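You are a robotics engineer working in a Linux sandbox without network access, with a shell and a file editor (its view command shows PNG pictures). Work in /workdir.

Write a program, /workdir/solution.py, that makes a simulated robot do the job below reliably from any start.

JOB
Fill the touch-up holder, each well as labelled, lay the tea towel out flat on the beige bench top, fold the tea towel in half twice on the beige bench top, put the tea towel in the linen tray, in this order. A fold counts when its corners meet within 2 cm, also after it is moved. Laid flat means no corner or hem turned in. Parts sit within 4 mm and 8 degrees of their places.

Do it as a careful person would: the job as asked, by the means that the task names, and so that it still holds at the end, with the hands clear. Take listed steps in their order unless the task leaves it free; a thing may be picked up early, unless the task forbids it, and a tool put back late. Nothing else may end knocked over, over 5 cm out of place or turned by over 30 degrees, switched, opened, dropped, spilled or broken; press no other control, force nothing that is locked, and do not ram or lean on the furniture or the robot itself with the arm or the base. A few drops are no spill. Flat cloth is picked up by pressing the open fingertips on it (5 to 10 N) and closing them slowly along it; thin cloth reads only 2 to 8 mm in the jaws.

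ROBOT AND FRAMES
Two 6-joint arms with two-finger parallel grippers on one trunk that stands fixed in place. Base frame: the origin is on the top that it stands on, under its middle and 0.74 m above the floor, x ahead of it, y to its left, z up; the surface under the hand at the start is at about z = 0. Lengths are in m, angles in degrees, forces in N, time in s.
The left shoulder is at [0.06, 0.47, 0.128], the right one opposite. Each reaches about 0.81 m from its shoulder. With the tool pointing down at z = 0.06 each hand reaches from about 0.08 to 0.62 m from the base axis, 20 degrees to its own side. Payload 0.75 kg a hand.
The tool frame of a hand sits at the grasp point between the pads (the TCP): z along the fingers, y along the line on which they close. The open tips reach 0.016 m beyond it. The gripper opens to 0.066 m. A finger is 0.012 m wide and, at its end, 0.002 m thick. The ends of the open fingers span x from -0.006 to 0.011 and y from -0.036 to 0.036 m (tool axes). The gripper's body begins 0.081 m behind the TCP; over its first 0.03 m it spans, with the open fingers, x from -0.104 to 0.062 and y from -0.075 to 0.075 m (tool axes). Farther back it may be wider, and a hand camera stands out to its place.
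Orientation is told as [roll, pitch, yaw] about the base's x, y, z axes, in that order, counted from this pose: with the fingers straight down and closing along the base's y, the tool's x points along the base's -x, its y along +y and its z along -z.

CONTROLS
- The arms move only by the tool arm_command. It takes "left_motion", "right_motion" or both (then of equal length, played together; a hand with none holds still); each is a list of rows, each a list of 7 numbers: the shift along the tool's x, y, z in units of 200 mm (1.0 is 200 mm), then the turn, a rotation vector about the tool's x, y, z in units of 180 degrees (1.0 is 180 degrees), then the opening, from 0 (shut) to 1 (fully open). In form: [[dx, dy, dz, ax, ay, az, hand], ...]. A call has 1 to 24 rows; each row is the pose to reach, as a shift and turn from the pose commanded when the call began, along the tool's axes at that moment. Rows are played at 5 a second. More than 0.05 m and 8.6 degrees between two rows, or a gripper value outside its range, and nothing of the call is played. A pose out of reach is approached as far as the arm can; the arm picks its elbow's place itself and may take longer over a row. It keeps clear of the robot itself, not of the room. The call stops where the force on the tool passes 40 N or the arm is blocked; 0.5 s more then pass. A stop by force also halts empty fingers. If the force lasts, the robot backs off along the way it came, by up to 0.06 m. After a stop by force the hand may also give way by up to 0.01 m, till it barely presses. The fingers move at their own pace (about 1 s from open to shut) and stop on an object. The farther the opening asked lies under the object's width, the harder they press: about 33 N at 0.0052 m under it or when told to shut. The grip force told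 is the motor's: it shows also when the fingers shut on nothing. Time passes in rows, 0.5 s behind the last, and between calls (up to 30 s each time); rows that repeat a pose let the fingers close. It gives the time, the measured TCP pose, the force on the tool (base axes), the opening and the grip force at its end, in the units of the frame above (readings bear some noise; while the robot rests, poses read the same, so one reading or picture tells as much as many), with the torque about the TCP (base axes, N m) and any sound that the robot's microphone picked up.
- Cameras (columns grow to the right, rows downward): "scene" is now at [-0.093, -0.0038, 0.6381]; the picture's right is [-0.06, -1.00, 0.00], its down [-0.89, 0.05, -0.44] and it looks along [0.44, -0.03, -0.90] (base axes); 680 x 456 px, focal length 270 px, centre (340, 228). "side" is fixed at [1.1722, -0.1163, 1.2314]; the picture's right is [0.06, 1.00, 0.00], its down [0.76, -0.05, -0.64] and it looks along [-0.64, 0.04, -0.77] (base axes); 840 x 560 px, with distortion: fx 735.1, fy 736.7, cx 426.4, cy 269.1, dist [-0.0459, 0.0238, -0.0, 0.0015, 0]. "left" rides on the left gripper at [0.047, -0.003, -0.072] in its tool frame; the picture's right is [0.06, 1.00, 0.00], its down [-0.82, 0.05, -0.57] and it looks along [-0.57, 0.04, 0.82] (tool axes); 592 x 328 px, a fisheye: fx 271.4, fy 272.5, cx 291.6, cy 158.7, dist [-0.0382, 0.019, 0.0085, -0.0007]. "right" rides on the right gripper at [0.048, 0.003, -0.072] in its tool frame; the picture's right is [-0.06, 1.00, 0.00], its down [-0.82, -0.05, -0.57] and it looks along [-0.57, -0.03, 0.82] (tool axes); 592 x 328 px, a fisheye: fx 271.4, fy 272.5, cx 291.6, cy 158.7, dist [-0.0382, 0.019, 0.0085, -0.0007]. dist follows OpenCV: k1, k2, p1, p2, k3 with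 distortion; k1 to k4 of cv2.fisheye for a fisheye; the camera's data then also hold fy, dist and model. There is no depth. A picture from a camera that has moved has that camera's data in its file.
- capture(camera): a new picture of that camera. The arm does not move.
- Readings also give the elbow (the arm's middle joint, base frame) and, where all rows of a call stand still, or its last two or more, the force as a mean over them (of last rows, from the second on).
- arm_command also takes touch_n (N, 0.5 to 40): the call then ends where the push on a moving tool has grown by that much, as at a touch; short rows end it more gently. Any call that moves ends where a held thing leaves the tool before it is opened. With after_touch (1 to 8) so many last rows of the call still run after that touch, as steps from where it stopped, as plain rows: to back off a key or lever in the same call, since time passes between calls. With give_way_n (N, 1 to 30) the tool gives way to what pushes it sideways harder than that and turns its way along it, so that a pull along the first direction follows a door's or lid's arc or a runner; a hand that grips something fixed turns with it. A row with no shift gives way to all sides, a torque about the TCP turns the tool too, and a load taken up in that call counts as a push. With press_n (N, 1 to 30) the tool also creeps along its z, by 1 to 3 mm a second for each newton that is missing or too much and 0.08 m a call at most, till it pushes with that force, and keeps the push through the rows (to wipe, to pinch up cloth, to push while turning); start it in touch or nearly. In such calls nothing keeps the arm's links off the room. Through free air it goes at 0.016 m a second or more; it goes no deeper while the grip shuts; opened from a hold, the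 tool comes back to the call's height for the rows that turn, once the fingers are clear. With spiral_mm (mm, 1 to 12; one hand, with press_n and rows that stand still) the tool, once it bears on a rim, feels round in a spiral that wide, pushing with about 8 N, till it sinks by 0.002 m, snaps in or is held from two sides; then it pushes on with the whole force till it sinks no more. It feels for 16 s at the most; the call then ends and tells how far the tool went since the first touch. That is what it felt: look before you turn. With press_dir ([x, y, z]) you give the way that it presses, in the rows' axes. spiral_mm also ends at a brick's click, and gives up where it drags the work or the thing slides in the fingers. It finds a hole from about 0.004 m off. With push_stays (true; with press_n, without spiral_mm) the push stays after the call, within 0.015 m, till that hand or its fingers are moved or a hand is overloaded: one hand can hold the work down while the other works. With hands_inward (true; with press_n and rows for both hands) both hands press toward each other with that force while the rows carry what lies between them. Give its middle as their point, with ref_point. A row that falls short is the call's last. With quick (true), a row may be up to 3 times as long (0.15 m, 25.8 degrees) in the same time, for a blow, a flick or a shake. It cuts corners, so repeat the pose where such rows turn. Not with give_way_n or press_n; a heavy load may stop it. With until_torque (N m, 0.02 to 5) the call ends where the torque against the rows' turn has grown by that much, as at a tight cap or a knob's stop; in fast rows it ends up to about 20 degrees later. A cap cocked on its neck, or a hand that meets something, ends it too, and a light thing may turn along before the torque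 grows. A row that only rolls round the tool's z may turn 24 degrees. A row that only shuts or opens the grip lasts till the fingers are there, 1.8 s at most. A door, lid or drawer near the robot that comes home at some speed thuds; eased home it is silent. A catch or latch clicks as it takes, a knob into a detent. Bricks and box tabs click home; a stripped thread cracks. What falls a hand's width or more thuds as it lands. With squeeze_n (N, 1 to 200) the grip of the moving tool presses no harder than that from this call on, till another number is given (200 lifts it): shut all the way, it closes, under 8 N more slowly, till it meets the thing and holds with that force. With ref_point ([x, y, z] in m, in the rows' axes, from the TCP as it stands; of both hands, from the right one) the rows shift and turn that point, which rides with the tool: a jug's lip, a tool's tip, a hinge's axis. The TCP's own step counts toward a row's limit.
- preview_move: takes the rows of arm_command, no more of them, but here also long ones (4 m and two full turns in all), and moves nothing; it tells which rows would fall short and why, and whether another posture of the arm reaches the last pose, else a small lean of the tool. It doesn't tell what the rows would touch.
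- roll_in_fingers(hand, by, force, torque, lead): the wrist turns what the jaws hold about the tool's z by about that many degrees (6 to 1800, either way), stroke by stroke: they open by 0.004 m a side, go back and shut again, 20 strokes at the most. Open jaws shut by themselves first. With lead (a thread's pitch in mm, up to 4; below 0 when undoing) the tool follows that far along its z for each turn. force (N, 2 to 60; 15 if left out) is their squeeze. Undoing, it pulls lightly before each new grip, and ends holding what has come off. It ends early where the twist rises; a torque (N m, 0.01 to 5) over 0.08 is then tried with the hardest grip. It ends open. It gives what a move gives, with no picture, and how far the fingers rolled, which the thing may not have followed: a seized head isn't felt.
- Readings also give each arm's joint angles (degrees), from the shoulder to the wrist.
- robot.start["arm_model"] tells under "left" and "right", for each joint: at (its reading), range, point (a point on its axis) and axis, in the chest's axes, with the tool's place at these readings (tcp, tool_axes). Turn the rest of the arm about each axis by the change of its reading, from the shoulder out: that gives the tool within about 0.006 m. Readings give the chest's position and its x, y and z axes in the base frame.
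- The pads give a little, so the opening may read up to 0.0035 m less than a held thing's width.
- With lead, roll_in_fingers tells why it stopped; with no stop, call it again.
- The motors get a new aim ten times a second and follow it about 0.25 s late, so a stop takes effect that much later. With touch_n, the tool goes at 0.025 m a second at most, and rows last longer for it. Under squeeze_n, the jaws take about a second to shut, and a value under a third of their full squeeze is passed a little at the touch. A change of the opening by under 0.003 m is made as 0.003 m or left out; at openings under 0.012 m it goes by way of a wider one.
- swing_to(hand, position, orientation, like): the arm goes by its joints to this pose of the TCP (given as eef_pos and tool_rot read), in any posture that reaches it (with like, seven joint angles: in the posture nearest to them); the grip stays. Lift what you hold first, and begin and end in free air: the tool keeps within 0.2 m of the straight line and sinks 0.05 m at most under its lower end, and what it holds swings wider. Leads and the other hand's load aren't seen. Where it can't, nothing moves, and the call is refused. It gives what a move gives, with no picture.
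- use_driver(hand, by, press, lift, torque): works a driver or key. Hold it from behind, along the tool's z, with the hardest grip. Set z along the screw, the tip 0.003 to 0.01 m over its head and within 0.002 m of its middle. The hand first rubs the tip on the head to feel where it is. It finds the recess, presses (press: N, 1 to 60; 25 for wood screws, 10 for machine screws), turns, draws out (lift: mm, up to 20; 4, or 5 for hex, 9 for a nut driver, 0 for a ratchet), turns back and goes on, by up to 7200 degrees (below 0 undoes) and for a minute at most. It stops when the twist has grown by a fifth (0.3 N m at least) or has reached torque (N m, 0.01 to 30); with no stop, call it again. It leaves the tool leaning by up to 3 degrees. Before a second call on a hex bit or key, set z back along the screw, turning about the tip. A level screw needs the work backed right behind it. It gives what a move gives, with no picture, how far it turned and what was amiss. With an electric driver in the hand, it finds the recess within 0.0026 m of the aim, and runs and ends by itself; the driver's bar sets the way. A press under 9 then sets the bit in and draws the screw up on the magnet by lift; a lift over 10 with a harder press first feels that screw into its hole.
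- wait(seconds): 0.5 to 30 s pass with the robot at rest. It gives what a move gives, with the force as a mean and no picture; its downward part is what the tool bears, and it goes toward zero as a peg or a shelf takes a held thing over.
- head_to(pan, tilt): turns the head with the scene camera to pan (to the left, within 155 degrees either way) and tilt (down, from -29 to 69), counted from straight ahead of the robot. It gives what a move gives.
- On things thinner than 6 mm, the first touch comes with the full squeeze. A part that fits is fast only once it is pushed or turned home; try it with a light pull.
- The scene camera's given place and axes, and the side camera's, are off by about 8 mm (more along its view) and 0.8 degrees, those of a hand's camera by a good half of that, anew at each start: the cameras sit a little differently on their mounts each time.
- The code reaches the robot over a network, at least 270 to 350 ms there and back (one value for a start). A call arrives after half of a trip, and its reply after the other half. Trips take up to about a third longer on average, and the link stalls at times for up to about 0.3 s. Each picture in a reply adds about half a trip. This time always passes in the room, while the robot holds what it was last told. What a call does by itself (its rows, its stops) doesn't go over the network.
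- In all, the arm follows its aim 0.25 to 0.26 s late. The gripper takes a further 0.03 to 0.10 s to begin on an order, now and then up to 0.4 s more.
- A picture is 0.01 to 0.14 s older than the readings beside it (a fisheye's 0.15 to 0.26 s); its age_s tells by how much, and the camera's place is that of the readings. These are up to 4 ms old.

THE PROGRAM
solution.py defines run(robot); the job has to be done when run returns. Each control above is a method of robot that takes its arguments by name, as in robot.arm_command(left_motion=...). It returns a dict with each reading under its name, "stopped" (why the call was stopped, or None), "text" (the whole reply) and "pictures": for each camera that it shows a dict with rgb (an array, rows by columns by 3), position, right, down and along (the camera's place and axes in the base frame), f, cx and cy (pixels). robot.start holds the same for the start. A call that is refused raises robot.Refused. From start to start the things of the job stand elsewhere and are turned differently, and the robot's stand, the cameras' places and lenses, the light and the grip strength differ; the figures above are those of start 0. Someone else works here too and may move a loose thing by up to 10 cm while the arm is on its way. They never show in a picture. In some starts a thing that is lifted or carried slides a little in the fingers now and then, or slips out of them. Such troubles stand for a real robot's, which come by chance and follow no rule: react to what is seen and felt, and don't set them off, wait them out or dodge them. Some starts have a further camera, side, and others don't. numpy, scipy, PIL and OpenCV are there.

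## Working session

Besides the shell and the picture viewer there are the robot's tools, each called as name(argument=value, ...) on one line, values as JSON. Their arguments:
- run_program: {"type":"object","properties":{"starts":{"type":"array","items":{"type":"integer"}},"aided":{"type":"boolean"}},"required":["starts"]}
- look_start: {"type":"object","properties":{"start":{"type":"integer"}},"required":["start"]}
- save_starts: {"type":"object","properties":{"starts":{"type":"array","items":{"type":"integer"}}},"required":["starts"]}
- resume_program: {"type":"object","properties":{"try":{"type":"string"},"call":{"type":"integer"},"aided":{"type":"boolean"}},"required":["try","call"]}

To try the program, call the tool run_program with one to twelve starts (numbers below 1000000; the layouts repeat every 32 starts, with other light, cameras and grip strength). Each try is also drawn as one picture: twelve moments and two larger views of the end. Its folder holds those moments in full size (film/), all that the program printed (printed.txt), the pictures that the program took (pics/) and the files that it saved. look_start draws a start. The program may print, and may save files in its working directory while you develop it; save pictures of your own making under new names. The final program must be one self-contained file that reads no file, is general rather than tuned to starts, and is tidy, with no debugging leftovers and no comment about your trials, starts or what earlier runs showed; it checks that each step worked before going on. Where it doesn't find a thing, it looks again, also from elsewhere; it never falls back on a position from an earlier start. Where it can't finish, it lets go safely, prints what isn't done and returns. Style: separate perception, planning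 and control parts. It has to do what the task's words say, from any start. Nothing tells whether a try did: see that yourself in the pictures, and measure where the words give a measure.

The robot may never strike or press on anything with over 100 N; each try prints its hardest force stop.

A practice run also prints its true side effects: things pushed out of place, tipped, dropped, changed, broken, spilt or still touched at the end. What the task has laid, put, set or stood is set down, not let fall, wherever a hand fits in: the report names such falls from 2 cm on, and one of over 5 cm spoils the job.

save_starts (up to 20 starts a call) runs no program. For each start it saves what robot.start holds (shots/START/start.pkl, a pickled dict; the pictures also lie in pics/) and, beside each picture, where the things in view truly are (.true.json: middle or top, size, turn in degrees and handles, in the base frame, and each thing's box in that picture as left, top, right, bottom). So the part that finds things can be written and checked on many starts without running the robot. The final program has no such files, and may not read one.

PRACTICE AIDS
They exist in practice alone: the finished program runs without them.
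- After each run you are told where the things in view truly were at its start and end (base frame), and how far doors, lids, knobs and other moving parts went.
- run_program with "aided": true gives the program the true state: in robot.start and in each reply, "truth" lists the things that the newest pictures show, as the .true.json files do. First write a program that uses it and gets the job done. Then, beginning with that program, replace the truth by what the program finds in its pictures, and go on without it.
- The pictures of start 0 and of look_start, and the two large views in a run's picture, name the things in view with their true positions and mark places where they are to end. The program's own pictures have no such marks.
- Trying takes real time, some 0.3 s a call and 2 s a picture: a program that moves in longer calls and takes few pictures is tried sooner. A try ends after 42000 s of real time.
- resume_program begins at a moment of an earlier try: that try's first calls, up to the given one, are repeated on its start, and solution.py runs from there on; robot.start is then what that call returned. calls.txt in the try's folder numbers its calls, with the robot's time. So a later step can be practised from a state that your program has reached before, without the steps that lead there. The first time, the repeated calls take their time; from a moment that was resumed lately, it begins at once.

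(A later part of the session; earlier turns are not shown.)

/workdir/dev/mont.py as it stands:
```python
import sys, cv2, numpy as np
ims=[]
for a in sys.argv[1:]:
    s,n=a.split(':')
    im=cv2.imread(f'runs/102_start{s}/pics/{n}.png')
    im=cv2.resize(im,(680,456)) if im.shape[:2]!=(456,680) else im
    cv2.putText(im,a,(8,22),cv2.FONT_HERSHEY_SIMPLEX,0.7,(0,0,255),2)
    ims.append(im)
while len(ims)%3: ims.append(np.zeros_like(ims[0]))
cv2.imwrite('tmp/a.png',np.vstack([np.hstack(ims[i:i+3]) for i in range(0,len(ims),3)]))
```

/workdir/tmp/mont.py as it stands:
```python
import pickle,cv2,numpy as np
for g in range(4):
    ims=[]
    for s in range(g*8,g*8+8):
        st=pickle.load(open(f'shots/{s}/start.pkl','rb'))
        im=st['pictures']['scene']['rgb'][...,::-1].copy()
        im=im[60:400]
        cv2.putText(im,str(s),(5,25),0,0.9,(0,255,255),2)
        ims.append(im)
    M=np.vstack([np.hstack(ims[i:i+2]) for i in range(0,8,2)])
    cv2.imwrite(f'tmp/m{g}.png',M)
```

View /workdir/tmp/a.png

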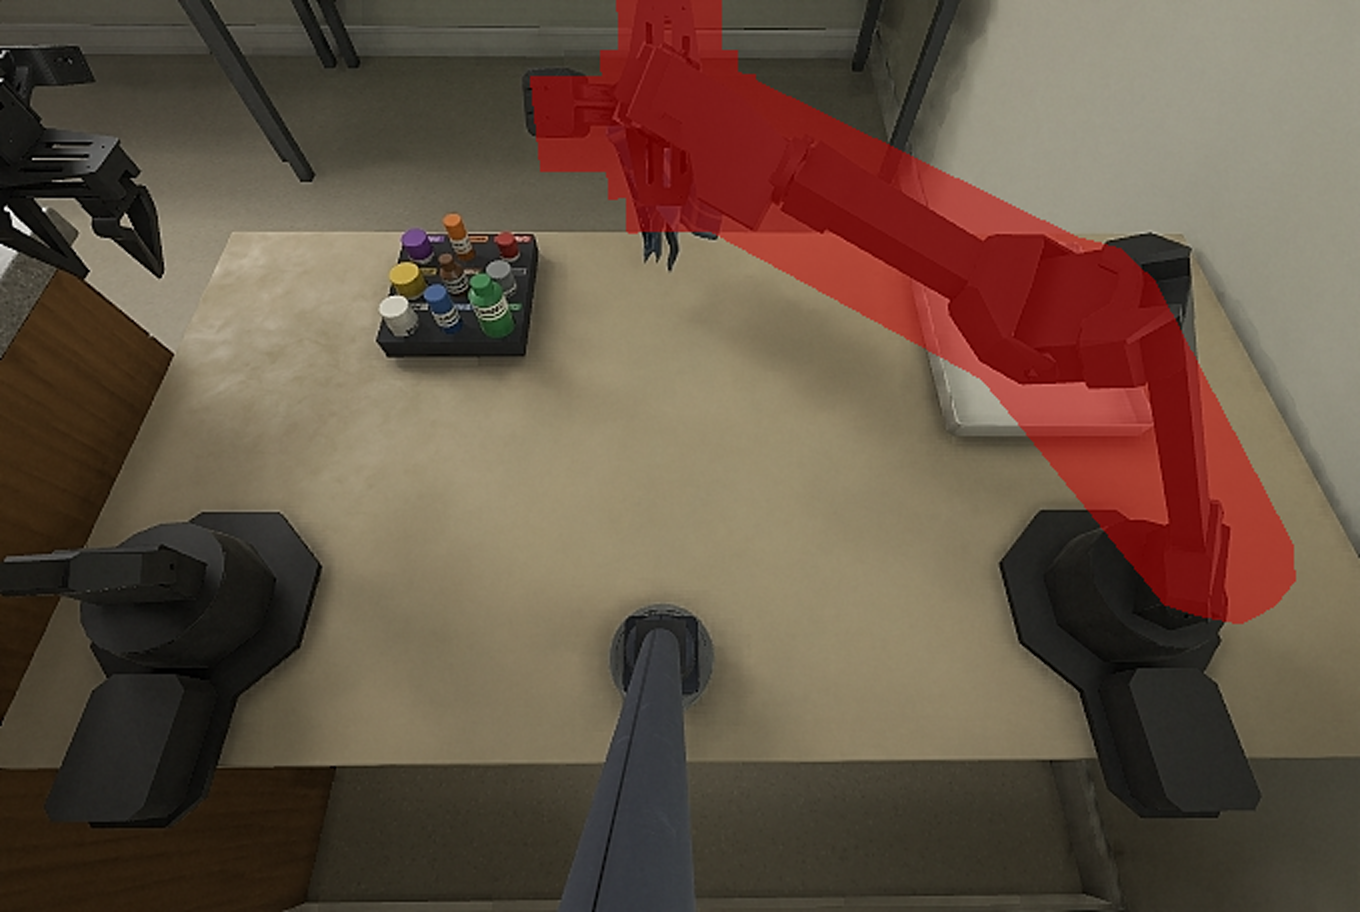

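```bash
cd /workdir && ls runs/102_start106/pics | grep -E '^(15[3-9]|16[0-9]|17[0-2]|26[0-9]|27[0-5])_.*png' | tr '\n' ' '; echo; ls runs/102_start104/pics | grep -E '^(24[5-9]|25[0-9]|26[0-9]|27[0-5])_.*png' | tr '\n' ' '; echo; cat src/51_fill.py
```

```text
155_left.png 158_left.png 160_scene.png 162_left.png 164_scene.png 166_left.png 169_left.png 264_left.png 267_left.png 269_scene.png 271_left.png 273_left.png 
246_left.png 248_left.png 250_left.png 257_left.png 261_scene.png 263_left.png 265_scene.png 267_left.png 270_left.png 275_left.png 


# ======================================================================================
# The job: filling the holder
# ======================================================================================

class Stock:
    """What is known of where the holder and the containers are."""

    def __init__(self, arms, holder, bench):
        self.arms, self.holder, self.bench = arms, holder, bench
        self.loose, self.seated, self.astray = {}, set(), set()

    def missing(self):
        return [kind for kind in KINDS if kind not in self.seated and kind not in self.loose]

    def seat(self, kind):
        return seat_in(self.holder, kind)

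    def obstacles(self, without=None):
        containers = {**self.loose, **{kind: self.seat(kind) for kind in self.seated}}
        containers.pop(without, None)
        return Obstacles(self.arms, self.holder, containers)

    def on_holder(self, points):
        return (np.abs((points[..., :2] - self.holder.p[:2]) @ self.holder.R[:2, :2]) < HOLDER_HALF).all(axis=-1)

    def near_free_well(self, points):
        wells = np.array([self.seat(kind).p[:2] for kind in KINDS if kind not in self.seated])
        return length(points[..., None, :2] - wells).min(axis=-1) < 0.02

    def in_own_well(self, kind):
        return length(self.loose[kind].p - self.seat(kind).p) < 0.006

    def on_bench(self, points):
        xy = points[..., :2]
        off_robot = (length(xy) > 0.06) & (length(xy - self.arms[0].shoulder[:2]) > 0.10)
        return ~self.on_holder(xy) & off_robot & ((xy < self.bench) & (xy > [-0.09, -0.26])).all(axis=-1)

    def hide_seated(self, view):
        block(view, [part for kind in self.seated for part in container_parts(kind, self.seat(kind))])

    def find(self, view, centre=np.zeros(2), reach=1.0):
        """The containers that a view shows within reach of a place; those gone astray may lie anywhere."""
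        def within(area):
            return lambda points: area(points) & (length(points[..., :2] - centre[:2]) < reach)

        self.hide_seated(view)
        candidates = []
        for kind in set(KINDS) - self.seated:
            candidates += container_candidates(view, kind, within(self.on_bench), 0.0, kind in self.astray)
            if kind in self.astray:
                candidates += container_candidates(view, kind, within(self.on_holder), HOLDER_TOP, True)
                candidates += container_candidates(view, kind, within(self.near_free_well), WELL_FLOOR, False)
        return best_candidates(candidates)

    def survey(self, view):
        """Starts afresh from a picture of the head camera."""
        seen = holder_in_overview(view, self.seated) or self.holder
        if length(seen.p - self.holder.p) > 0.003 or length(turn_between(seen.R, self.holder.R)) > 0.04:
            self.holder = seen
        found = self.find(view)
        for kind, (pose, score) in found.items(): log('survey', kind.name, pose.p, '%.2f' % score, 'stands' if stands(pose) else np.degrees(heading(pose.R[:, 2])))  # dev
        self.loose = {kind: pose for kind, (pose, score) in found.items() if score > 0.35}

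    def update_near(self, view, point):
        """Notes the containers that a hand camera shows near a point; returns their kinds."""
        noted = set()
        for kind, (pose, score) in self.find(view, point, 0.14).items():
            as_known = kind in self.loose and length(middle_of(kind, pose) - middle_of(kind, self.loose[kind])) < 0.015
            vacant = all(length(pose.p - other.p) > 0.025 for other in self.loose.values())
            if as_known or (vacant and score > 0.45):
                fit = refine_resting(view, kind, pose)
                log('  near', kind.name, fit.pose.p, '%.2f %.2f' % (score, fit.share), as_known, 'stands' if stands(pose) else np.degrees(heading(fit.pose.R[:, 2])))  # dev
                if fit.share > (0.4 if as_known else 0.55):
                    self.loose[kind] = right_way_round(view, kind, fit.pose)
                    noted.add(kind)
        return noted

    def track_holder(self, view):
        """Corrects the holder's pose from a hand camera's picture; false if it is not about where it was."""
        self.hide_seated(view)
        camera = camera_against_holder(view, self.holder, [0.002, 0.002, 0.0007, 0.003, 0.003, 0.008],
                                       (5, 3, 2, 1.5), share=0.55)
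        show_edges('holder', view)  # dev
        if camera is not None:
            R = view.pose.R @ camera.R.T
            self.holder = Pose(view.pose.p - R @ camera.p, R)
        return camera is not None


class Filling:
    """Puts the containers into their wells with the left hand."""

    SEARCH_SPOTS = np.array([(0.25, 0.45), (0.45, 0.52), (0.25, 0.28), (0.06, 0.26), (0.10, 0.10), (0.30, 0.08)])
    TRIES = 4
    ROUNDS = 3

    def __init__(self, rig, holder, bench):
        self.rig, self.arm, self.kinematics = rig, rig.left, rig.left.kinematics
        self.stock = Stock([arm.kinematics for arm in rig.arms], holder, bench)
        self.kind = self.held = None

    def run(self):
        for _ in range(self.ROUNDS):
            self.seat_all_found()
            if len(self.stock.seated) == len(KINDS):
                return park(self.rig, self.arm)
        raise Trouble("a container was not found or could not be set in its well")

    def seat_all_found(self):
        failures = dict.fromkeys(KINDS, 0)
        self.look_round()
        while any(failures[kind] < self.TRIES for kind in self.stock.loose):
            kind = self.next_kind(failures)
            try:
                with reckoning():
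                    self.handle(kind)
            except Trouble as trouble:
                log('TROUBLE', trouble, DEV.get('truth', {}).get(kind.name))  # dev
                print(f"Looking again, as {trouble}.")
                failures[kind] += 1
                self.stock.astray.add(kind)
                self.empty_hand()
                self.look_round()

    def undone(self):
        return [f"setting the {kind.name} in its well" for kind in KINDS if kind not in self.stock.seated] + TOWEL_STEPS

    def withdraw(self):
        """Sets down what the hand holds and takes it to the side."""
        with contextlib.suppress(Trouble), reckoning():
            self.empty_hand()
            park(self.rig, self.arm)

    def handle(self, kind):
        """Takes a container to its well or, if it lies, to where it can stand."""
        self.look_at(kind)
        if self.stock.in_own_well(kind):
            del self.stock.loose[kind]
            return self.check_seated(kind)
        standing = stands(self.stock.loose[kind])
        self.take(kind)
        if standing:
            setting = self.carry_to_well()
            self.insert(setting.pose.R)
            self.let_go(setting.gap)
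            self.check_seated(kind)
        else:
            self.set_aside()
            raise Trouble(f"the {kind.name} has to be taken anew")

    # Finding and choosing

    def look_round(self):
        """Surveys the bench with the head camera, and with the hand's camera while containers are missing."""
        park(self.rig, self.arm)
        view = self.rig.overview()
        dump('survey', dict(view=view_state(view), holder=tuple(self.stock.holder), bench=self.stock.bench, truth=DEV.get('truth')))  # dev
        self.stock.survey(view)
        self.stock.astray.update(self.stock.missing())
        for spot in at(self.SEARCH_SPOTS, 0.0):
            if self.stock.missing():
                for pose in calibration_poses(self.kinematics, spot, 1):
                    self.cross_to(pose, gap=FULL_GAP)
                    self.stock.update_near(self.rig.look(self.arm), spot)

    def plan(self, kind):
        obstacles, container = self.stock.obstacles(without=kind), self.stock.loose[kind]
        if stands(container):
            return plan_grasp(self.kinematics, obstacles, kind, container, self.stock.seat(kind))
        return plan_righting(self.kinematics, obstacles, kind, container)

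    def next_kind(self, failures):
        """A container that has fallen onto the holder, or else the lowest that the hand has room to take."""
        rooms, loose = {}, self.stock.loose
        for kind in sorted(loose, key=lambda kind: (failures[kind] // 2, loose[kind].p[2] < HOLDER_TOP, kind.height)):
            if failures[kind] < self.TRIES:
                grasp = self.plan(kind)
                room = grasp.clearance if grasp else -1.0
                if room > (0.007 if loose[kind].p[2] < HOLDER_TOP else -0.003):
                    return kind
                rooms[kind] = room - 0.005 * failures[kind]
        return max(rooms, key=rooms.get)

    # Taking and leaving a container

    def cross_to(self, goal, **options):
        load = container_parts(self.kind, self.held) if self.kind else []
        points = np.vstack([hand_skin(round(max(self.arm.gap, options.get("gap", 0.0)), 3))] + load)
        route = plan_crossing(self.kinematics, self.stock.obstacles(), points, self.arm.pose, goal)
        if self.rig.move(self.arm, *route, rest=1, **options):
            raise Trouble("the arm was stopped on its way")
        self.rig.regain_command(self.arm)

    def look_at(self, kind):
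        """Looks at the container from above, and again while it is not where it was thought to be."""
        for _ in range(3):
            grasp, before = self.plan(kind), self.stock.loose[kind]
            if grasp and stands(before):
                poses = [raised(grasp.pose, 0.16)]
            else:
                poses = calibration_poses(self.kinematics, middle_of(kind, before), 1)
            if not poses:
                raise Trouble(f"the {kind.name} is out of reach")
            self.cross_to(poses[0], gap=FULL_GAP)
            if kind not in self.stock.update_near(self.rig.look(self.arm), before.p):
                break
            if length(self.stock.loose[kind].p - before.p) < 0.015:
                return
        raise Trouble(f"the {kind.name} is not where it was")

    def take(self, kind):
        rig, arm, known = self.rig, self.arm, self.stock.loose[kind]
        grasp = self.plan(kind)
        if grasp is None or grasp.clearance < -0.005:
            raise Trouble(f"there is no room to take the {kind.name}")
        log('TAKE', kind.name, grasp.pose.p, 'clearance %.3f' % grasp.clearance, np.degrees(turn_between(FINGERS_DOWN, grasp.pose.R)).round())  # dev
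        top = np.vstack(container_parts(kind, known))[:, 2].max()
        over = raised(grasp.pose, top + TIP_LENGTH + 0.014)
        if length(turn_between(arm.aim.R, over.R)) > 0.5:
            self.cross_to(raised(over, 0.16))
        rig.move(arm, raised(over, max(arm.aim.p[2], over.p[2] + 0.025)), gap=grasp.gap)
        rig.move(arm, over, speed=0.1)
        view = rig.look(arm)
        container, score = search_near(view, coloured_like(view, kind), kind, known, 0.005, 0.001)
        container = refine_resting(view, kind, container).pose
        log('  over', (container.p - known.p) * 1000, '%.2f' % score); show_edges('over', view)  # dev
        if score < 0.25:
            raise Trouble(f"the {kind.name} is not where it was")
        goal = compose(container, relative(known, grasp.pose))
        rig.home_in(arm, raised(goal, over.p[2] - 0.008), speed=0.06)
        if not rig.home_in(arm, goal, touch_n=9) and arm.pose.p[2] > goal.p[2] + 0.003:
            rig.home_in(arm, goal, touch_n=9)
        log('  at grasp', (arm.pose.p - goal.p) * 1000)  # dev
        if arm.pose.p[2] > goal.p[2] + 0.008:
            raise Trouble(f"the fingers met something on the way to the {kind.name}")
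        rig.grip([arm], 0.0, squeeze_n=200)
        held = relative(arm.pose, container)
        self.check_grip(kind)
        self.kind, self.held = kind, Pose(held.p * [1, 0, 1], held.R)
        del self.stock.loose[kind]
        rig.shift(arm, 0.045 * UP, speed=0.12, rest=1)
        self.look_in_hand()

    def check_grip(self, kind):
        if not -0.005 < self.arm.gap - 2 * kind.radius < 0.003:
            self.kind = None
            raise Trouble(f"the {kind.name} is not in the fingers")

    def look_in_hand(self):
        """Notes how the container now sits in the fingers; returns the picture."""
        view = self.rig.look(self.arm)
        self.check_grip(self.kind)
        self.held = find_held(view, self.kind, self.arm.pose, self.held) or self.held
        block(view, container_parts(self.kind, compose(self.arm.pose, self.held)))
        return view

    def let_go(self, gap):
        self.rig.grip([self.arm], gap)
        self.kind = None
        self.rig.shift(self.arm, 0.085 * UP, speed=0.1, rest=1)

    def set_aside(self):
        """Leaves the held container on a free part of the bench."""
        setting = plan_setting_aside(self.kinematics, self.stock.obstacles(), self.kind, self.held)
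        if setting is None:
            raise Trouble(f"there is no place for the {self.kind.name}")
        goal = setting.pose
        self.cross_to(raised(goal, goal.p[2] + 0.07))
        self.rig.move(self.arm, raised(goal, goal.p[2] + 0.03), speed=0.1)
        self.rig.home_in(self.arm, raised(goal, goal.p[2] - 0.015), touch_n=4)
        self.let_go(setting.gap)

    def empty_hand(self):
        if self.kind is not None and self.arm.gap > 0.01:
            self.set_aside()
        elif self.arm.told_gap == 0:
            self.let_go(min(self.arm.gap + 0.012, FULL_GAP))
        self.kind = None

    # Setting a container into its well

    def carry_to_well(self):
        """Brings the container over its well; returns the plan for setting it."""
        stock, kind = self.stock, self.kind
        for _ in range(3):
            setting = plan_setting(self.kinematics, stock.obstacles(), kind, self.held, stock.seat(kind).p)
            if setting is None:
                raise Trouble(f"the well of the {kind.name} is out of reach")
            self.cross_to(raised(setting.pose, setting.pose.p[2] + 0.07))
            if stock.track_holder(self.look_in_hand()):
                return setting
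            park(self.rig, self.arm)
            stock.survey(self.rig.overview())
            stock.loose.pop(kind, None)
        raise Trouble("the holder is not where it was")

    def hover(self, R, height, shift=0.0):
        """The tool pose that holds the container over its well, its bottom at a height over the holder."""
        return tool_for(self.held, placed(self.stock.holder, at(WELLS[self.kind], HOLDER_TOP + height)) + shift, R)

    def offset(self):
        """Where the container's bottom is from the middle of its well's mouth."""
        return compose(self.arm.pose, self.held).p - placed(self.stock.holder, at(WELLS[self.kind], HOLDER_TOP))

    def line_up(self, R):
        """Brings the bottom to just over the well, always by the same approach so that the joints trail alike."""
        aside = 0.006 * at(left_of(direction(self.kinematics.azimuth(self.arm.pose.p))), 0.0)
        shift, height = np.zeros(3), 0.012
        for attempt in range(5):
            self.rig.move(self.arm, self.hover(R, 0.05, shift + aside), self.hover(R, 0.025, shift),
                          self.hover(R, height, shift), speed=0.08, rest=1)
            if attempt == 0 and not self.stock.track_holder(self.look_in_hand()):
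                raise Trouble("the holder is not where it was")
            offset = self.offset()
            log('  line', (offset * 1000).round(1))  # dev
            if length(offset[:2]) < 0.0008 + 0.0002 * attempt:
                break
            shift, height = shift - 0.7 / (1 + 0.4 * attempt) * (offset - height * UP), 0.007

    def insert(self, R):
        rig, arm = self.rig, self.arm
        depth = HOLDER_TOP - WELL_FLOOR
        for attempt in range(4):
            self.line_up(R)
            rig.shift(arm, -(self.offset()[2] + depth + 0.006) * UP, touch_n=7)
            log('  down', (self.offset() * 1000).round(1), arm.force)  # dev
            if attempt and self.offset()[2] > -0.0015:
                rig.grip([arm], 0.0, rows=2, press_n=6, spiral_mm=2, press_dir=arm.down)
                log('  spiral', (self.offset() * 1000).round(1), arm.force)  # dev
            for _ in range(2):
                if 0.005 - depth < self.offset()[2] < -0.0015:
                    rig.home_in(arm, self.hover(R, -depth - 0.006), touch_n=12)
                    log('  on down', (self.offset() * 1000).round(1), arm.force)  # dev
            self.check_grip(self.kind)
            if self.offset()[2] < 0.009 - depth:
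                return
            rig.shift(arm, 0.06 * UP, speed=0.08)
            rig.regain_command(arm)
        raise Trouble(f"the {self.kind.name} does not go into its well")

    def check_seated(self, kind):
        """Looks whether the container fits the floor of its well better than the holder's top."""
        view, seat = self.rig.look(self.arm), self.stock.seat(kind)
        fit = coloured_like(view, kind)
        inside, on_top = (search_near(view, fit, kind, raised(seat, z), 0.004, 0.001)[1]
                          for z in (seat.p[2], HOLDER_TOP))
        log('  seated %.2f %.2f' % (inside, on_top))  # dev
        if inside < max(0.25, 0.8 * on_top):
            raise Trouble(f"the {kind.name} is not in its well")
        self.stock.seated.add(kind)
```

```bash
cd /workdir && python3 dev/mont.py 106:158_left 106:160_scene 106:162_left 106:267_left 106:269_scene 106:271_left 104:257_left 104:263_left 104:267_left; grep -n "capture" runs/102_start104/calls.txt | sed -n 60,80p | tr '\n' ';'
```

```text
193:193 325.3 s capture;195:195 328.2 s capture;199:199 335.5 s capture;202:202 339.6 s capture;205:205 342.9 s capture;210:210 351.4 s capture;212:212 355.4 s capture;214:214 358.9 s capture;220:220 370.4 s capture;224:224 380.0 s capture;226:226 386.2 s capture;228:228 390.9 s capture;230:230 396.4 s capture;233:233 400.4 s capture;238:238 407.3 s capture;240:240 411.6 s capture;242:242 415.1 s capture;249:249 429.1 s capture;252:252 433.7 s capture;254:254 438.7 s capture;268:268 475.0 s capture;
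```

View /workdir/tmp/a.png

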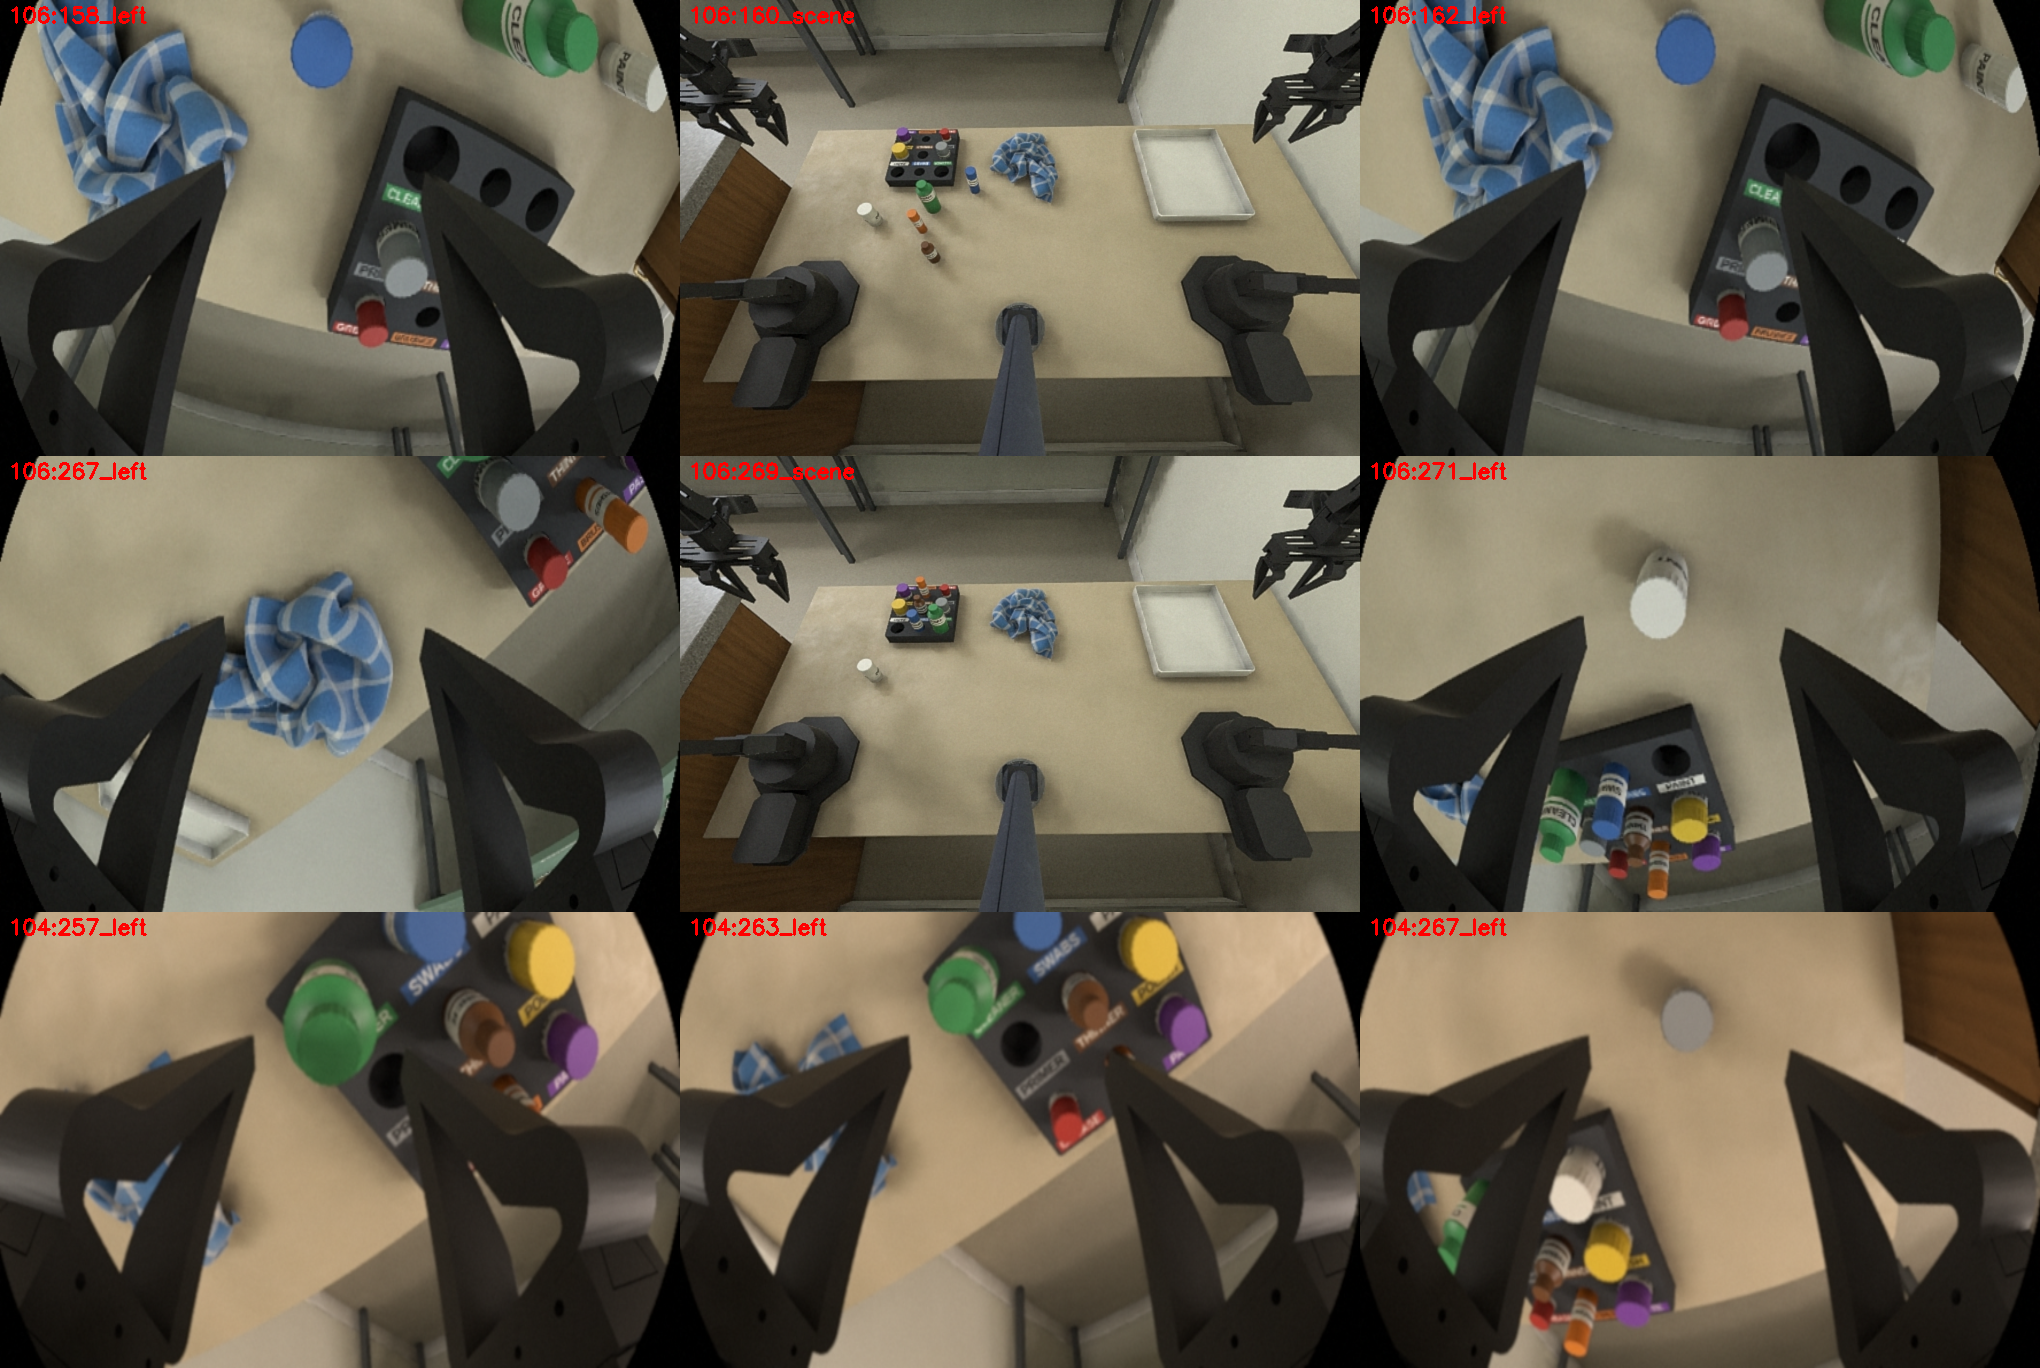

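```bash
cd /workdir && cat src/22_see_containers.py; cat src/50_setup.py
```

```text
# ======================================================================================
# Perception: the containers; a container's pose is that of the middle of its bottom
# ======================================================================================

BAND = 1
Fit = namedtuple("Fit", "pose share support")


def profile(kind):
    """Radius and height of the circles between a container's sections; section BAND is its white band."""
    radius, height = kind.radius, kind.height
    cap = 0.58 * radius if kind.bottle else radius - 0.0002
    return [(radius - 0.0005, 0.0), (radius, height - 0.048), (radius, height - 0.025),
            (radius - 0.0003, height - 0.024), (cap, height - 0.016), (cap, height - 0.0017)]


def container_parts(kind, pose):
    rings = [placed(pose, ring(radius, z, 24)) for radius, z in profile(kind)]
    return [np.vstack(pair) for pair in zip(rings, rings[1:])]


def middle_of(kind, pose):
    return placed(pose, 0.5 * kind.height * UP)


def stands(pose):
    return pose.R[2, 2] > 0.9


def lying_pose(kind, middle, toward):
    """A container on its side, its cap pointing along the heading toward."""
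    R = about_z(toward) @ about_y(np.pi / 2)
    return Pose(middle - 0.5 * kind.height * R[:, 2], R)


def is_white(kind):
    return min(kind.colour) > 160


def coloured_like(view, kind):
    """An image of how well each pixel fits the container's colour; the towel's blue is more cyan."""
    blue, violet = blue_tint(view.colour)
    return likeness(view.colour, kind.colour, kind.hue_tolerance, *kind.light) * ((blue < 0.06) | (violet > 0.51))


def section_map(view, kind, pose):
    """For each pixel, which of the container's sections would show there; -1 beside it."""
    parts = container_parts(kind, pose)
    eye = relative(pose, view.pose).p[2]
    heights = np.array([z for _, z in profile(kind)])
    sections = np.full(view.blocked.shape, -1)
    for i in np.argsort(-np.maximum(heights[:-1] - eye, eye - heights[1:])):
        sections[view.outline_of(parts[i]) > 0] = i
    return sections


def edge_pixels(view, points, onward):
    """Pixel positions of edge points, and the normals to the left of the edges' way."""
    uv = view.project(points)
    return uv, left_of(unit(view.project(onward) - uv))


def container_edges(view, kind, pose, with_band=False):
    """Points, in its own frame, round the container's coloured area, and for each a point further on."""
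    eye = relative(pose, view.pose).p
    circles = profile(kind)
    points, onward = [], []
    for radius, z in circles[:3] + circles[3:4] * kind.bottle + circles[-1:]:
        points.append(ring(radius, z, 40))
        onward.append(points[-1] @ about_z(0.02))
    for (r0, z0), (r1, z1) in zip(circles, circles[1:]):
        if abs(r0 - r1) < 0.001 < z1 - z0 and length(eye[:2]) > 1.2 * r0:
            for side in (-1, 1):
                out = direction(heading(eye) + side * np.arccos(r0 / length(eye[:2])))
                z = np.arange(z0 + 0.002, z1 - 0.001, 0.003)
                points.append(at(np.tile(min(r0, r1) * out, (len(z), 1)), z))
                onward.append(points[-1] + 0.0005 * UP)
    points, onward = np.vstack(points), np.vstack(onward)
    uv, normals = edge_pixels(view, placed(pose, points), placed(pose, onward))
    sections = section_map(view, kind, pose)
    band = (sections == BAND) & (not is_white(kind))

    def drop_in(area):
        area = area.astype(np.float32)
        return view.sample(area, uv - 1.5 * normals) - view.sample(area, uv + 1.5 * normals)

    drop = drop_in((sections >= 0) & ~band)
    if with_band:
        drop = np.where((points[:, 2] >= circles[BAND][1]) & (np.abs(drop) <= 0.7), drop_in(band), drop)
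    keep = np.abs(drop) > 0.7
    return points[keep], (points + np.sign(drop)[:, None] * (onward - points))[keep]


def outline_scores(view, fit, kind, pose, turns, shifts, pivot):
    """How well the colour image fit bears out the container at each turn about a pivot and each shift."""
    points, onward = container_edges(view, kind, pose)
    if len(points) < 12:
        return np.zeros((len(turns), len(shifts)))
    reach = max(1.6, 0.002 * view.focal[0] / length(middle_of(kind, pose) - view.pose.p))
    smooth = cv2.GaussianBlur(fit, (0, 0), 0.3 * reach)
    scores = []
    for vector in turns:
        turned = pivoted(pose, pivot, np.append(np.zeros(3), vector))
        _, normals = edge_pixels(view, placed(turned, points), placed(turned, onward))
        uv = view.project(placed(turned, points) + shifts[:, None])
        inside, outside = uv - reach * normals, uv + reach * normals
        seen = view.sees(inside)
        contrast = view.sample(smooth, inside) * (1.25 - view.sample(smooth, outside)) / 1.25
        scores.append((contrast * seen).sum(axis=1) / (0.7 * seen.sum(axis=1) + 0.3 * len(points)))
    return np.array(scores)


def search_near(view, fit, kind, pose, reach, step):
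    """The best place for the container within reach along the bench, and its score."""
    shifts = at(Chart.around((0, 0), reach, step).places.reshape(-1, 2), 0.0)
    scores = outline_scores(view, fit, kind, pose, np.zeros((1, 3)), shifts, pose.p)[0]
    return Pose(pose.p + shifts[scores.argmax()], pose.R), scores.max()


def fit_container(view, kind, pose, axes, pivot, spread):
    """The pose that lines the container's outline up with the picture, the share of it that fits and its extent.

    spread says how far the pose may be off: three shifts along the given axes, three turns about them.
    """
    points, onward = container_edges(view, kind, pose, with_band=True)
    if len(points) < 12:
        return Fit(pose, 0.0, 0)

    def moved(x):
        return pivoted(pose, pivot, np.append(axes @ x[:3], axes @ x[3:]))

    def edges(x):
        return edge_pixels(view, placed(moved(x), points), placed(moved(x), onward))

    x, fits = fit_edges(view, np.sqrt(view.colour), edges, spread, (2.5, 1.5, 1.0, 1.0), 0.25)
    DEV['edges'] = (edges(x)[0], fits)  # dev
    uv = edges(x)[0]
    spacing = 0.003 * view.focal[0] / length(middle_of(kind, pose) - view.pose.p)
    crowding = np.maximum(1 - length(uv[fits, None] - uv[fits]) / spacing, 0).sum(axis=1)
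    return Fit(moved(x), fits.sum() / max(view.sees(uv).sum(), 0.4 * len(points)), (1 / crowding).sum())


def colour_seeds(view, fit, kind, free):
    """Pixels in the middle of the best patches of the container's colour over free parts of the bench."""
    rows, cols = np.mgrid[:fit.shape[0]:2, :fit.shape[1]:2]
    uv = np.stack([cols, rows], -1)
    spots = view.on_level(uv, 0.6 * kind.height)
    if not free(spots).any():
        return []
    size = kind.radius * view.focal[0] / np.median(length(spots - view.pose.p)[free(spots)], axis=None)
    fit = fit * (view.blocked == 0)
    patch = (cv2.GaussianBlur(fit, (0, 0), 0.6 * size) - cv2.GaussianBlur(fit, (0, 0), 2.0 * size))[rows, cols]
    patch *= free(spots)
    peaks = (patch == ndimage.maximum_filter(patch, int(size) + 1)) & (patch > 0.1)
    return uv[peaks][np.argsort(-patch[peaks])[:6]]


def container_candidates(view, kind, free, level, fallen):
    """Scores and poses for the container at each patch of its colour: standing, and lying if it may have fallen."""
    fit = coloured_like(view, kind)
    for seed in colour_seeds(view, fit, kind, free):
        guesses = [(flat_pose(view.on_level(seed, level + z), z=level), 0.018)
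                   for z in np.arange(kind.height - 0.008, 0.0, -0.03)]
        if fallen:
            guesses += [(lying_pose(kind, view.on_level(seed, level + kind.radius), toward), 0.5 * kind.height)
                        for toward in np.radians(np.arange(0, 360, 12))]
        rough = [search_near(view, fit, kind, guess, reach, 0.003) for guess, reach in guesses]
        for pose, _ in sorted(rough, key=lambda found: -found[1])[:4]:
            pose, score = search_near(view, fit, kind, pose, 0.004, 0.001)
            if free(middle_of(kind, pose)):
                yield score * (1.0 if stands(pose) else 0.85), kind, pose


def best_candidates(candidates):
    """The pose and the score of each kind; no two get the same place, and a white one may be another's band."""
    found = {}
    for score, kind, pose in sorted(candidates, key=lambda each: -each[0] * (0.7 if is_white(each[1]) else 1.0)):
        taken = any(length((middle_of(kind, pose) - middle_of(other, there))[:2]) < 0.8 * (kind.radius + other.radius)
                    for other, (there, _) in found.items())
        if score > 0.3 and kind not in found and not taken:
            found[kind] = (pose, score)
    return found


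def refine_resting(view, kind, pose):
    """A finer fit of a container that stands or lies at about this pose."""
    spin = 1e-6 if stands(pose) else 0.1
    fit = fit_container(view, kind, pose, np.eye(3), middle_of(kind, pose), [0.003, 0.003, 0.001, 0.003, 0.003, spin])
    R = about_z(turn_between(pose.R, fit.pose.R)[2]) @ pose.R
    return fit._replace(pose=Pose(at(fit.pose.p, pose.p[2]), R))


def ribbing(view, kind, pose):
    """How ribbed a lying container looks where its cap should be."""
    round_it = heading(relative(pose, view.pose).p) + np.radians(np.arange(-50, 51))
    points = np.array([at(kind.radius * direction(round_it), kind.height - z) for z in np.arange(0.004, 0.012, 0.001)])
    light = view.sample(view.colour, view.project(placed(pose, points))).mean(axis=(0, 2))
    return np.median(np.abs(ndimage.gaussian_filter1d(light, 3.0, order=2)))


def right_way_round(view, kind, pose):
    """The pose of a container; one that lies and is as white as its band is told end from end by its cap."""
    if stands(pose) or not is_white(kind):
        return pose
    reverse = lying_pose(kind, middle_of(kind, pose), heading(-pose.R[:, 2]))
    log('  ribs', ribbing(view, kind, pose), ribbing(view, kind, reverse))  # dev
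    return max(pose, reverse, key=lambda each: ribbing(view, kind, each))


def find_held(view, kind, tool, held):
    """The container's pose in the tool frame, starting from where it last was; None if it does not show.

    It is expected to have stayed or to have slid downward; a turn in the fingers needs clear evidence.
    """
    def fitted(pose):
        return fit_container(view, kind, pose, tool.R, tool.p, [0.002, 0.001, 0.003, 0.008, 0.015, 1e-6])

    def worth(fit):
        moved = relative(expected, fit.pose)
        return fit.support * fit.share ** 0.5 / (1 + 3 * np.arccos(min(moved.R[2, 2], 1.0)) + 15 * length(moved.p))

    dump('held', dict(view=view_state(view), kind=kind.name, tool=tuple(tool), held=tuple(held), gap=DEV['rig'].left.gap, truth=DEV['truth'].get(kind.name))) if DEV['robot'] else 0  # dev
    expected = compose(tool, held)
    nudges = box((0.0, -0.0015, 0.0015), (0.0, -0.0015, 0.0015), (0.0,)) @ tool.R.T
    fits = [fitted(Pose(expected.p + nudge, expected.R)) for nudge in nudges]
    aside = tool.R[:, 1] * (relative(tool, max(fits, key=worth).pose).p[1] - held.p[1])
    fits += [fitted(Pose(expected.p + aside - slide * UP, expected.R)) for slide in np.arange(-0.009, 0.028, 0.003)]
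    turns = np.radians(np.arange(-30, 31, 4))[:, None] * tool.R[:, 1]
    shifts = aside + box(np.arange(-0.008, 0.0081, 0.001), [0.0], np.arange(-0.012, 0.0301, 0.002)) @ tool.R.T
    scores = outline_scores(view, coloured_like(view, kind), kind, expected, turns, shifts, tool.p)
    fits += [fitted(pivoted(expected, tool.p, np.append(shifts[row.argmax()], vector)))
             for row, vector in zip(scores, turns)]
    best = max(fits, key=worth)
    log('  held', kind.name, '%.2f %.0f' % best[1:], (relative(tool, best.pose).p * 1000).round(1), 'moved', (relative(expected, best.pose).p * 1000).round(1), np.degrees(turn_between(held.R, relative(tool, best.pose).R)).round(1))  # dev
    return relative(tool, best.pose) if best.share > 0.5 else None


def seat_in(holder, kind):
    return compose(holder, flat_pose(WELLS[kind], z=WELL_FLOOR))


def holder_in_overview(view, seated=()):
    """The holder's pose in a picture of the head camera, or None; seated are the kinds that stand in it."""
    holder, _ = search_holder(view, (0.3, 0.15), 0.35, np.radians(np.arange(0, 360, 4)), 0.006)
    log('holder search', holder.p, np.degrees(heading(holder.R[:, 0])), _)  # dev
    view = copy.copy(view)
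    view.blocked = view.blocked.copy()
    block(view, [part for kind in seated for part in container_parts(kind, seat_in(holder, kind))], margin=1)
    camera = camera_against_holder(view, holder, [0.008] * 3 + [0.01, 0.01, 0.05], (3, 2, 1.5, 1), share=0.6)
    return None if camera is None else holder_seen_from(view, camera)


# ======================================================================================
# The job: getting the cameras and the arms to agree
# ======================================================================================

HEAD_TILT_DEGREES = 62.0


def park(rig, *arms):
    """Raises the hands and takes them to the sides, out of the head camera's way."""
    def route(arm):
        start = raised(arm.aim, max(arm.aim.p[2], SAFE_HEIGHT + 0.01))
        return [start] + arc(arm.kinematics, start, parking_pose(arm.kinematics))

    rig.travel({arm: route(arm) for arm in arms})
    for arm in arms:
        rig.regain_command(arm)


def measure_mount(rig, arm):
    view = rig.capture(arm.side)
    arm.mount = find_camera_mount(view, relative(arm.read, view.given), arm.gap)
    return arm.mount is not None


def calibrate(rig, holder):
    """Learns the errors of both arms from pictures of the holder; returns the holder's pose."""
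    sightings = []
    for arm in rig.arms:
        poses = calibration_poses(arm.kinematics, at(holder.p, HOLDER_TOP), 7)
        for y in (0.2, 0.3, 0.1):
            rig.move(arm, Pose(np.array([0.28, -y * arm.kinematics.mirror, SAFE_HEIGHT]), pointing_down(0.0)),
                     gap=FULL_GAP)
            if measure_mount(rig, arm):
                break
        else:
            raise Trouble(f"the {arm.side} camera does not show the fingertips")
        mount = arm.mount
        for pose in poses:
            rig.move(arm, pose, rest=1)
            view = rig.look(arm)
            yaws = heading(holder.R[:, 0]) + np.radians(np.arange(-9, 10, 3))
            rough, _ = search_holder(view, holder.p, 0.08, yaws, 0.003)
            log('sighting', arm.side, arm.pose.p, (rough.p - holder.p) * 1000, _)  # dev
            camera = camera_against_holder(view, rough, [0.01] * 3 + [0.05] * 3, (7, 5, 3, 2, 1.5))
            show_edges('cal', view)  # dev
            if camera is not None:
                sightings.append(Sighting(arm.kinematics, arm.read, arm.joints, mount, camera))
                holder, solved = solve_calibration(sightings, holder)
                for each in rig.arms:
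                    if each.kinematics in solved:
                        each.kinematics.joint_errors, each.mount = solved[each.kinematics]
        log(arm.side, 'joint errors', np.degrees(arm.kinematics.joint_errors), 'mount', arm.mount.p, 'holder', holder.p, np.degrees(heading(holder.R[:, 0])))  # dev
        park(rig, arm)
    return holder


def line_up_head(rig, view, seen, holder):
    """Corrects the head camera's pose so that it sees the holder where the hands found it."""
    camera = camera_against_holder(view, seen, [0.004, 0.004, 0.012] + [0.012] * 3, (2, 1.5, 1))
    if camera is not None:
        view.pose = compose(holder, camera)
        rig.head_mount = relative(view.given, view.pose)


def find_holder(rig):
    """A picture of the head camera that shows the holder, and the holder's pose in it."""
    for pan in (0.0, 12.0, -8.0):
        rig.call("head_to", pan=pan, tilt=HEAD_TILT_DEGREES)
        view = rig.overview()
        holder = holder_in_overview(view)
        if holder is not None:
            return view, holder
    raise Trouble("the holder was not found")


def set_up(rig):
    """Calibrates on the holder, anew if that is moved meanwhile; returns its pose and the bench's edges."""
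    for arm in rig.arms:
        rig.regain_command(arm)
    park(rig, *rig.arms)
    _, before = find_holder(rig)
    for _ in range(3):
        holder = calibrate(rig, before)
        view, after = find_holder(rig)
        if length(after.p - before.p) < 0.004 and length(turn_between(after.R, before.R)) < 0.03:
            line_up_head(rig, view, after, holder)
            return holder, find_bench(view)
        before = after
    raise Trouble("the holder does not stay in its place")
```

save_starts(starts=[100,101,102,103,104,105,106,107,108,109,110,111])

```text
shots/100: start.pkl, pics/000_scene.true.json, pics/000_right.true.json, pics/000_left.true.json, pics/000_side.true.json
shots/101: start.pkl, pics/000_scene.true.json, pics/000_right.true.json, pics/000_left.true.json, pics/000_side.true.json
shots/102: start.pkl, pics/000_scene.true.json, pics/000_right.true.json, pics/000_left.true.json, pics/000_side.true.json
shots/103: start.pkl, pics/000_scene.true.json, pics/000_right.true.json, pics/000_left.true.json, pics/000_side.true.json
shots/104: start.pkl, pics/000_scene.true.json, pics/000_right.true.json, pics/000_left.true.json, pics/000_side.true.json
shots/105: start.pkl, pics/000_scene.true.json, pics/000_right.true.json, pics/000_left.true.json, pics/000_side.true.json
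shots/106: start.pkl, pics/000_scene.true.json, pics/000_right.true.json, pics/000_left.true.json, pics/000_side.true.json
shots/107: start.pkl, pics/000_scene.true.json, pics/000_right.true.json, pics/000_left.true.json, pics/000_side.true.json
shots/108: start.pkl, pics/000_scene.true.json, pics/000_right.true.json, pics/000_left.true.json, pics/000_side.true.json
shots/109: start.pkl, pics/000_scene.true.json, pics/000_right.true.json, pics/000_left.true.json, pics/000_side.true.json
shots/110: start.pkl, pics/000_scene.true.json, pics/000_right.true.json, pics/000_left.true.json, pics/000_side.true.json
shots/111: start.pkl, pics/000_scene.true.json, pics/000_right.true.json, pics/000_left.true.json, pics/000_side.true.json
```

```bash
cd /workdir && ls shots | tr '\n' ' '; sed -n 1,200p src/00_head.py; cat shots/0/pics/*scene.true.json | head -c 2500; nproc
```

```text
0 1 10 100 101 102 103 104 105 106 107 108 109 11 110 111 12 13 14 15 16 17 18 19 2 20 21 22 23 24 25 26 27 28 29 3 30 31 4 5 6 7 8 9 """Fill the touch-up holder, lay the tea towel flat, fold it twice and put it in the linen tray.

The file has five parts: geometry, perception, planning, control and the job itself.
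Lengths are in metres and angles in radians unless a name or a call says degrees.
"""
import contextlib
import copy
import functools
import itertools
import re
from collections import defaultdict, namedtuple

import cv2
import numpy as np
from scipy import ndimage
from scipy.optimize import least_squares
from scipy.spatial import cKDTree
from scipy.spatial.transform import Rotation
import os, pickle, sys, time  # dev
np.set_printoptions(suppress=True, precision=4, linewidth=200, legacy='1.25')  # dev
DEV = dict(n=0, t=0.0, f=None, calls=0, robot=None)  # dev
def log(*a):  # dev
    if DEV['f'] is None: DEV['f'] = open('log.txt', 'a') if DEV['robot'] else sys.stdout  # dev
    print('[%d %.0f]' % (DEV['calls'], DEV['t']), *[x.item() if isinstance(x, np.generic) else x for x in a], file=DEV['f'], flush=True)  # dev
def dump(name, obj):  # dev
    if DEV['robot']: pickle.dump(obj, open('d%04d_%s.pkl' % (DEV['calls'], name), 'wb'))  # dev
def show(name, rgb):  # dev
    if DEV['robot']: cv2.imwrite('v%04d_%s.jpg' % (DEV['calls'], name), np.ascontiguousarray(rgb[..., ::-1]))  # dev
def show_edges(name, view):  # dev
    im = np.where(view.blocked[..., None] > 0, view.rgb // 2 + np.uint8([40, 0, 0]), view.rgb).astype(np.uint8)  # dev
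    im = cv2.resize(im, None, fx=2, fy=2, interpolation=cv2.INTER_CUBIC)  # dev
    for (u, v), ok in zip(*DEV['edges']): cv2.circle(im, (int((u * 2 + .5) * 8), int((v * 2 + .5) * 8)), 8, (0, 255, 0) if ok else (255, 0, 0), -1, shift=3)  # dev
    show(name, im); return im  # dev
def view_state(v): return {k: (tuple(x) if isinstance(x, Pose) else x) for k, x in vars(v).items() if k != 'colour'}  # dev
{"time_s": 0.0, "things": [{"name": "cleaner bottle", "centre": [0.035, 0.133, 0.053], "size": [0.04, 0.04, 0.105], "yaw": -175.0, "tilt": 0, "foot_top_z": [0.0, 0.105], "box": [252, 281, 278, 307]}, {"name": "swab tube", "centre": [0.122, 0.154, 0.043], "size": [0.027, 0.027, 0.085], "yaw": -133.0, "tilt": 0, "foot_top_z": [0.0, 0.085], "box": [248, 245, 269, 268]}, {"name": "cavity paint pot", "centre": [0.221, 0.215, 0.03], "size": [0.036, 0.036, 0.06], "yaw": 92.0, "tilt": 0, "foot_top_z": [0.0, 0.06], "box": [227, 211, 249, 234]}, {"name": "primer pot", "centre": [0.304, 0.379, 0.03], "size": [0.032, 0.032, 0.06], "yaw": -76.0, "tilt": 0, "foot_top_z": [0.0, 0.06], "box": [166, 186, 190, 208]}, {"name": "thinner bottle", "centre": [0.389, 0.181, 0.04], "size": [0.029, 0.029, 0.08], "yaw": 47.0, "tilt": 0, "foot_top_z": [0.0, 0.08], "box": [249, 154, 265, 179]}, {"name": "polish jar", "centre": [0.181, 0.385, 0.028], "size": [0.038, 0.038, 0.055], "yaw": 116.0, "tilt": 0, "foot_top_z": [0.0, 0.055], "box": [151, 229, 180, 252]}, {"name": "grease pot", "centre": [0.268, 0.461, 0.028], "size": [0.025, 0.025, 0.055], "yaw": -78.0, "tilt": 0, "foot_top_z": [0.0, 0.055], "box": [130, 201, 154, 220]}, {"name": "brush tube", "centre": [0.024, 0.278, 0.043], "size": [0.023, 0.023, 0.085], "yaw": 170.0, "tilt": 0, "foot_top_z": [0.0, 0.085], "box": [182, 293, 211, 311]}, {"name":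 "sanding paste pot", "centre": [0.326, 0.313, 0.028], "size": [0.034, 0.034, 0.056], "yaw": -26.0, "tilt": 0, "foot_top_z": [0.0, 0.056], "box": [195, 178, 216, 200]}, {"name": "tea towel", "centre": [0.434, -0.061, 0.021], "corners": [[0.314, -0.132, 0.01], [0.432, -0.151, 0.018], [0.562, -0.065, 0.009], [0.45, 0.058, 0.014]], "top_z": 0.068, "own_corners": [[0.446, -0.108, 0.002], [0.314, -0.132, 0.01], [0.495, 0.01, 0.03], [0.559, -0.116, 0.001]], "lies_open": 0.22, "box": [302, 126, 374, 192]}, {"name": "beige bench top", "top": [0.26, -0.02, 0.0], "size": [1.39, 0.68], "yaw": 90.0}, {"name": "tray", "top": [0.41, -0.415, 0.004], "size": [0.234, 0.294], "yaw": 90.0}, {"name": "touch-up holder", "centre": [0.475, 0.32, 0.016], "size": [0.18, 0.188, 0.032], "yaw": 90.0, "tilt": 0, "foot_top_z": [0.0, 0.032], "box": [172, 122, 248, 180]}, {"name": "linen tray", "centre": [0.41, -0.415, 0.015], "size": [0.24, 0.3, 0.03], "yaw": 90.0, "tilt": 0, "foot_top_z": [0.0, 0.03], "box": [413, 120, 519, 207]}]}2
```

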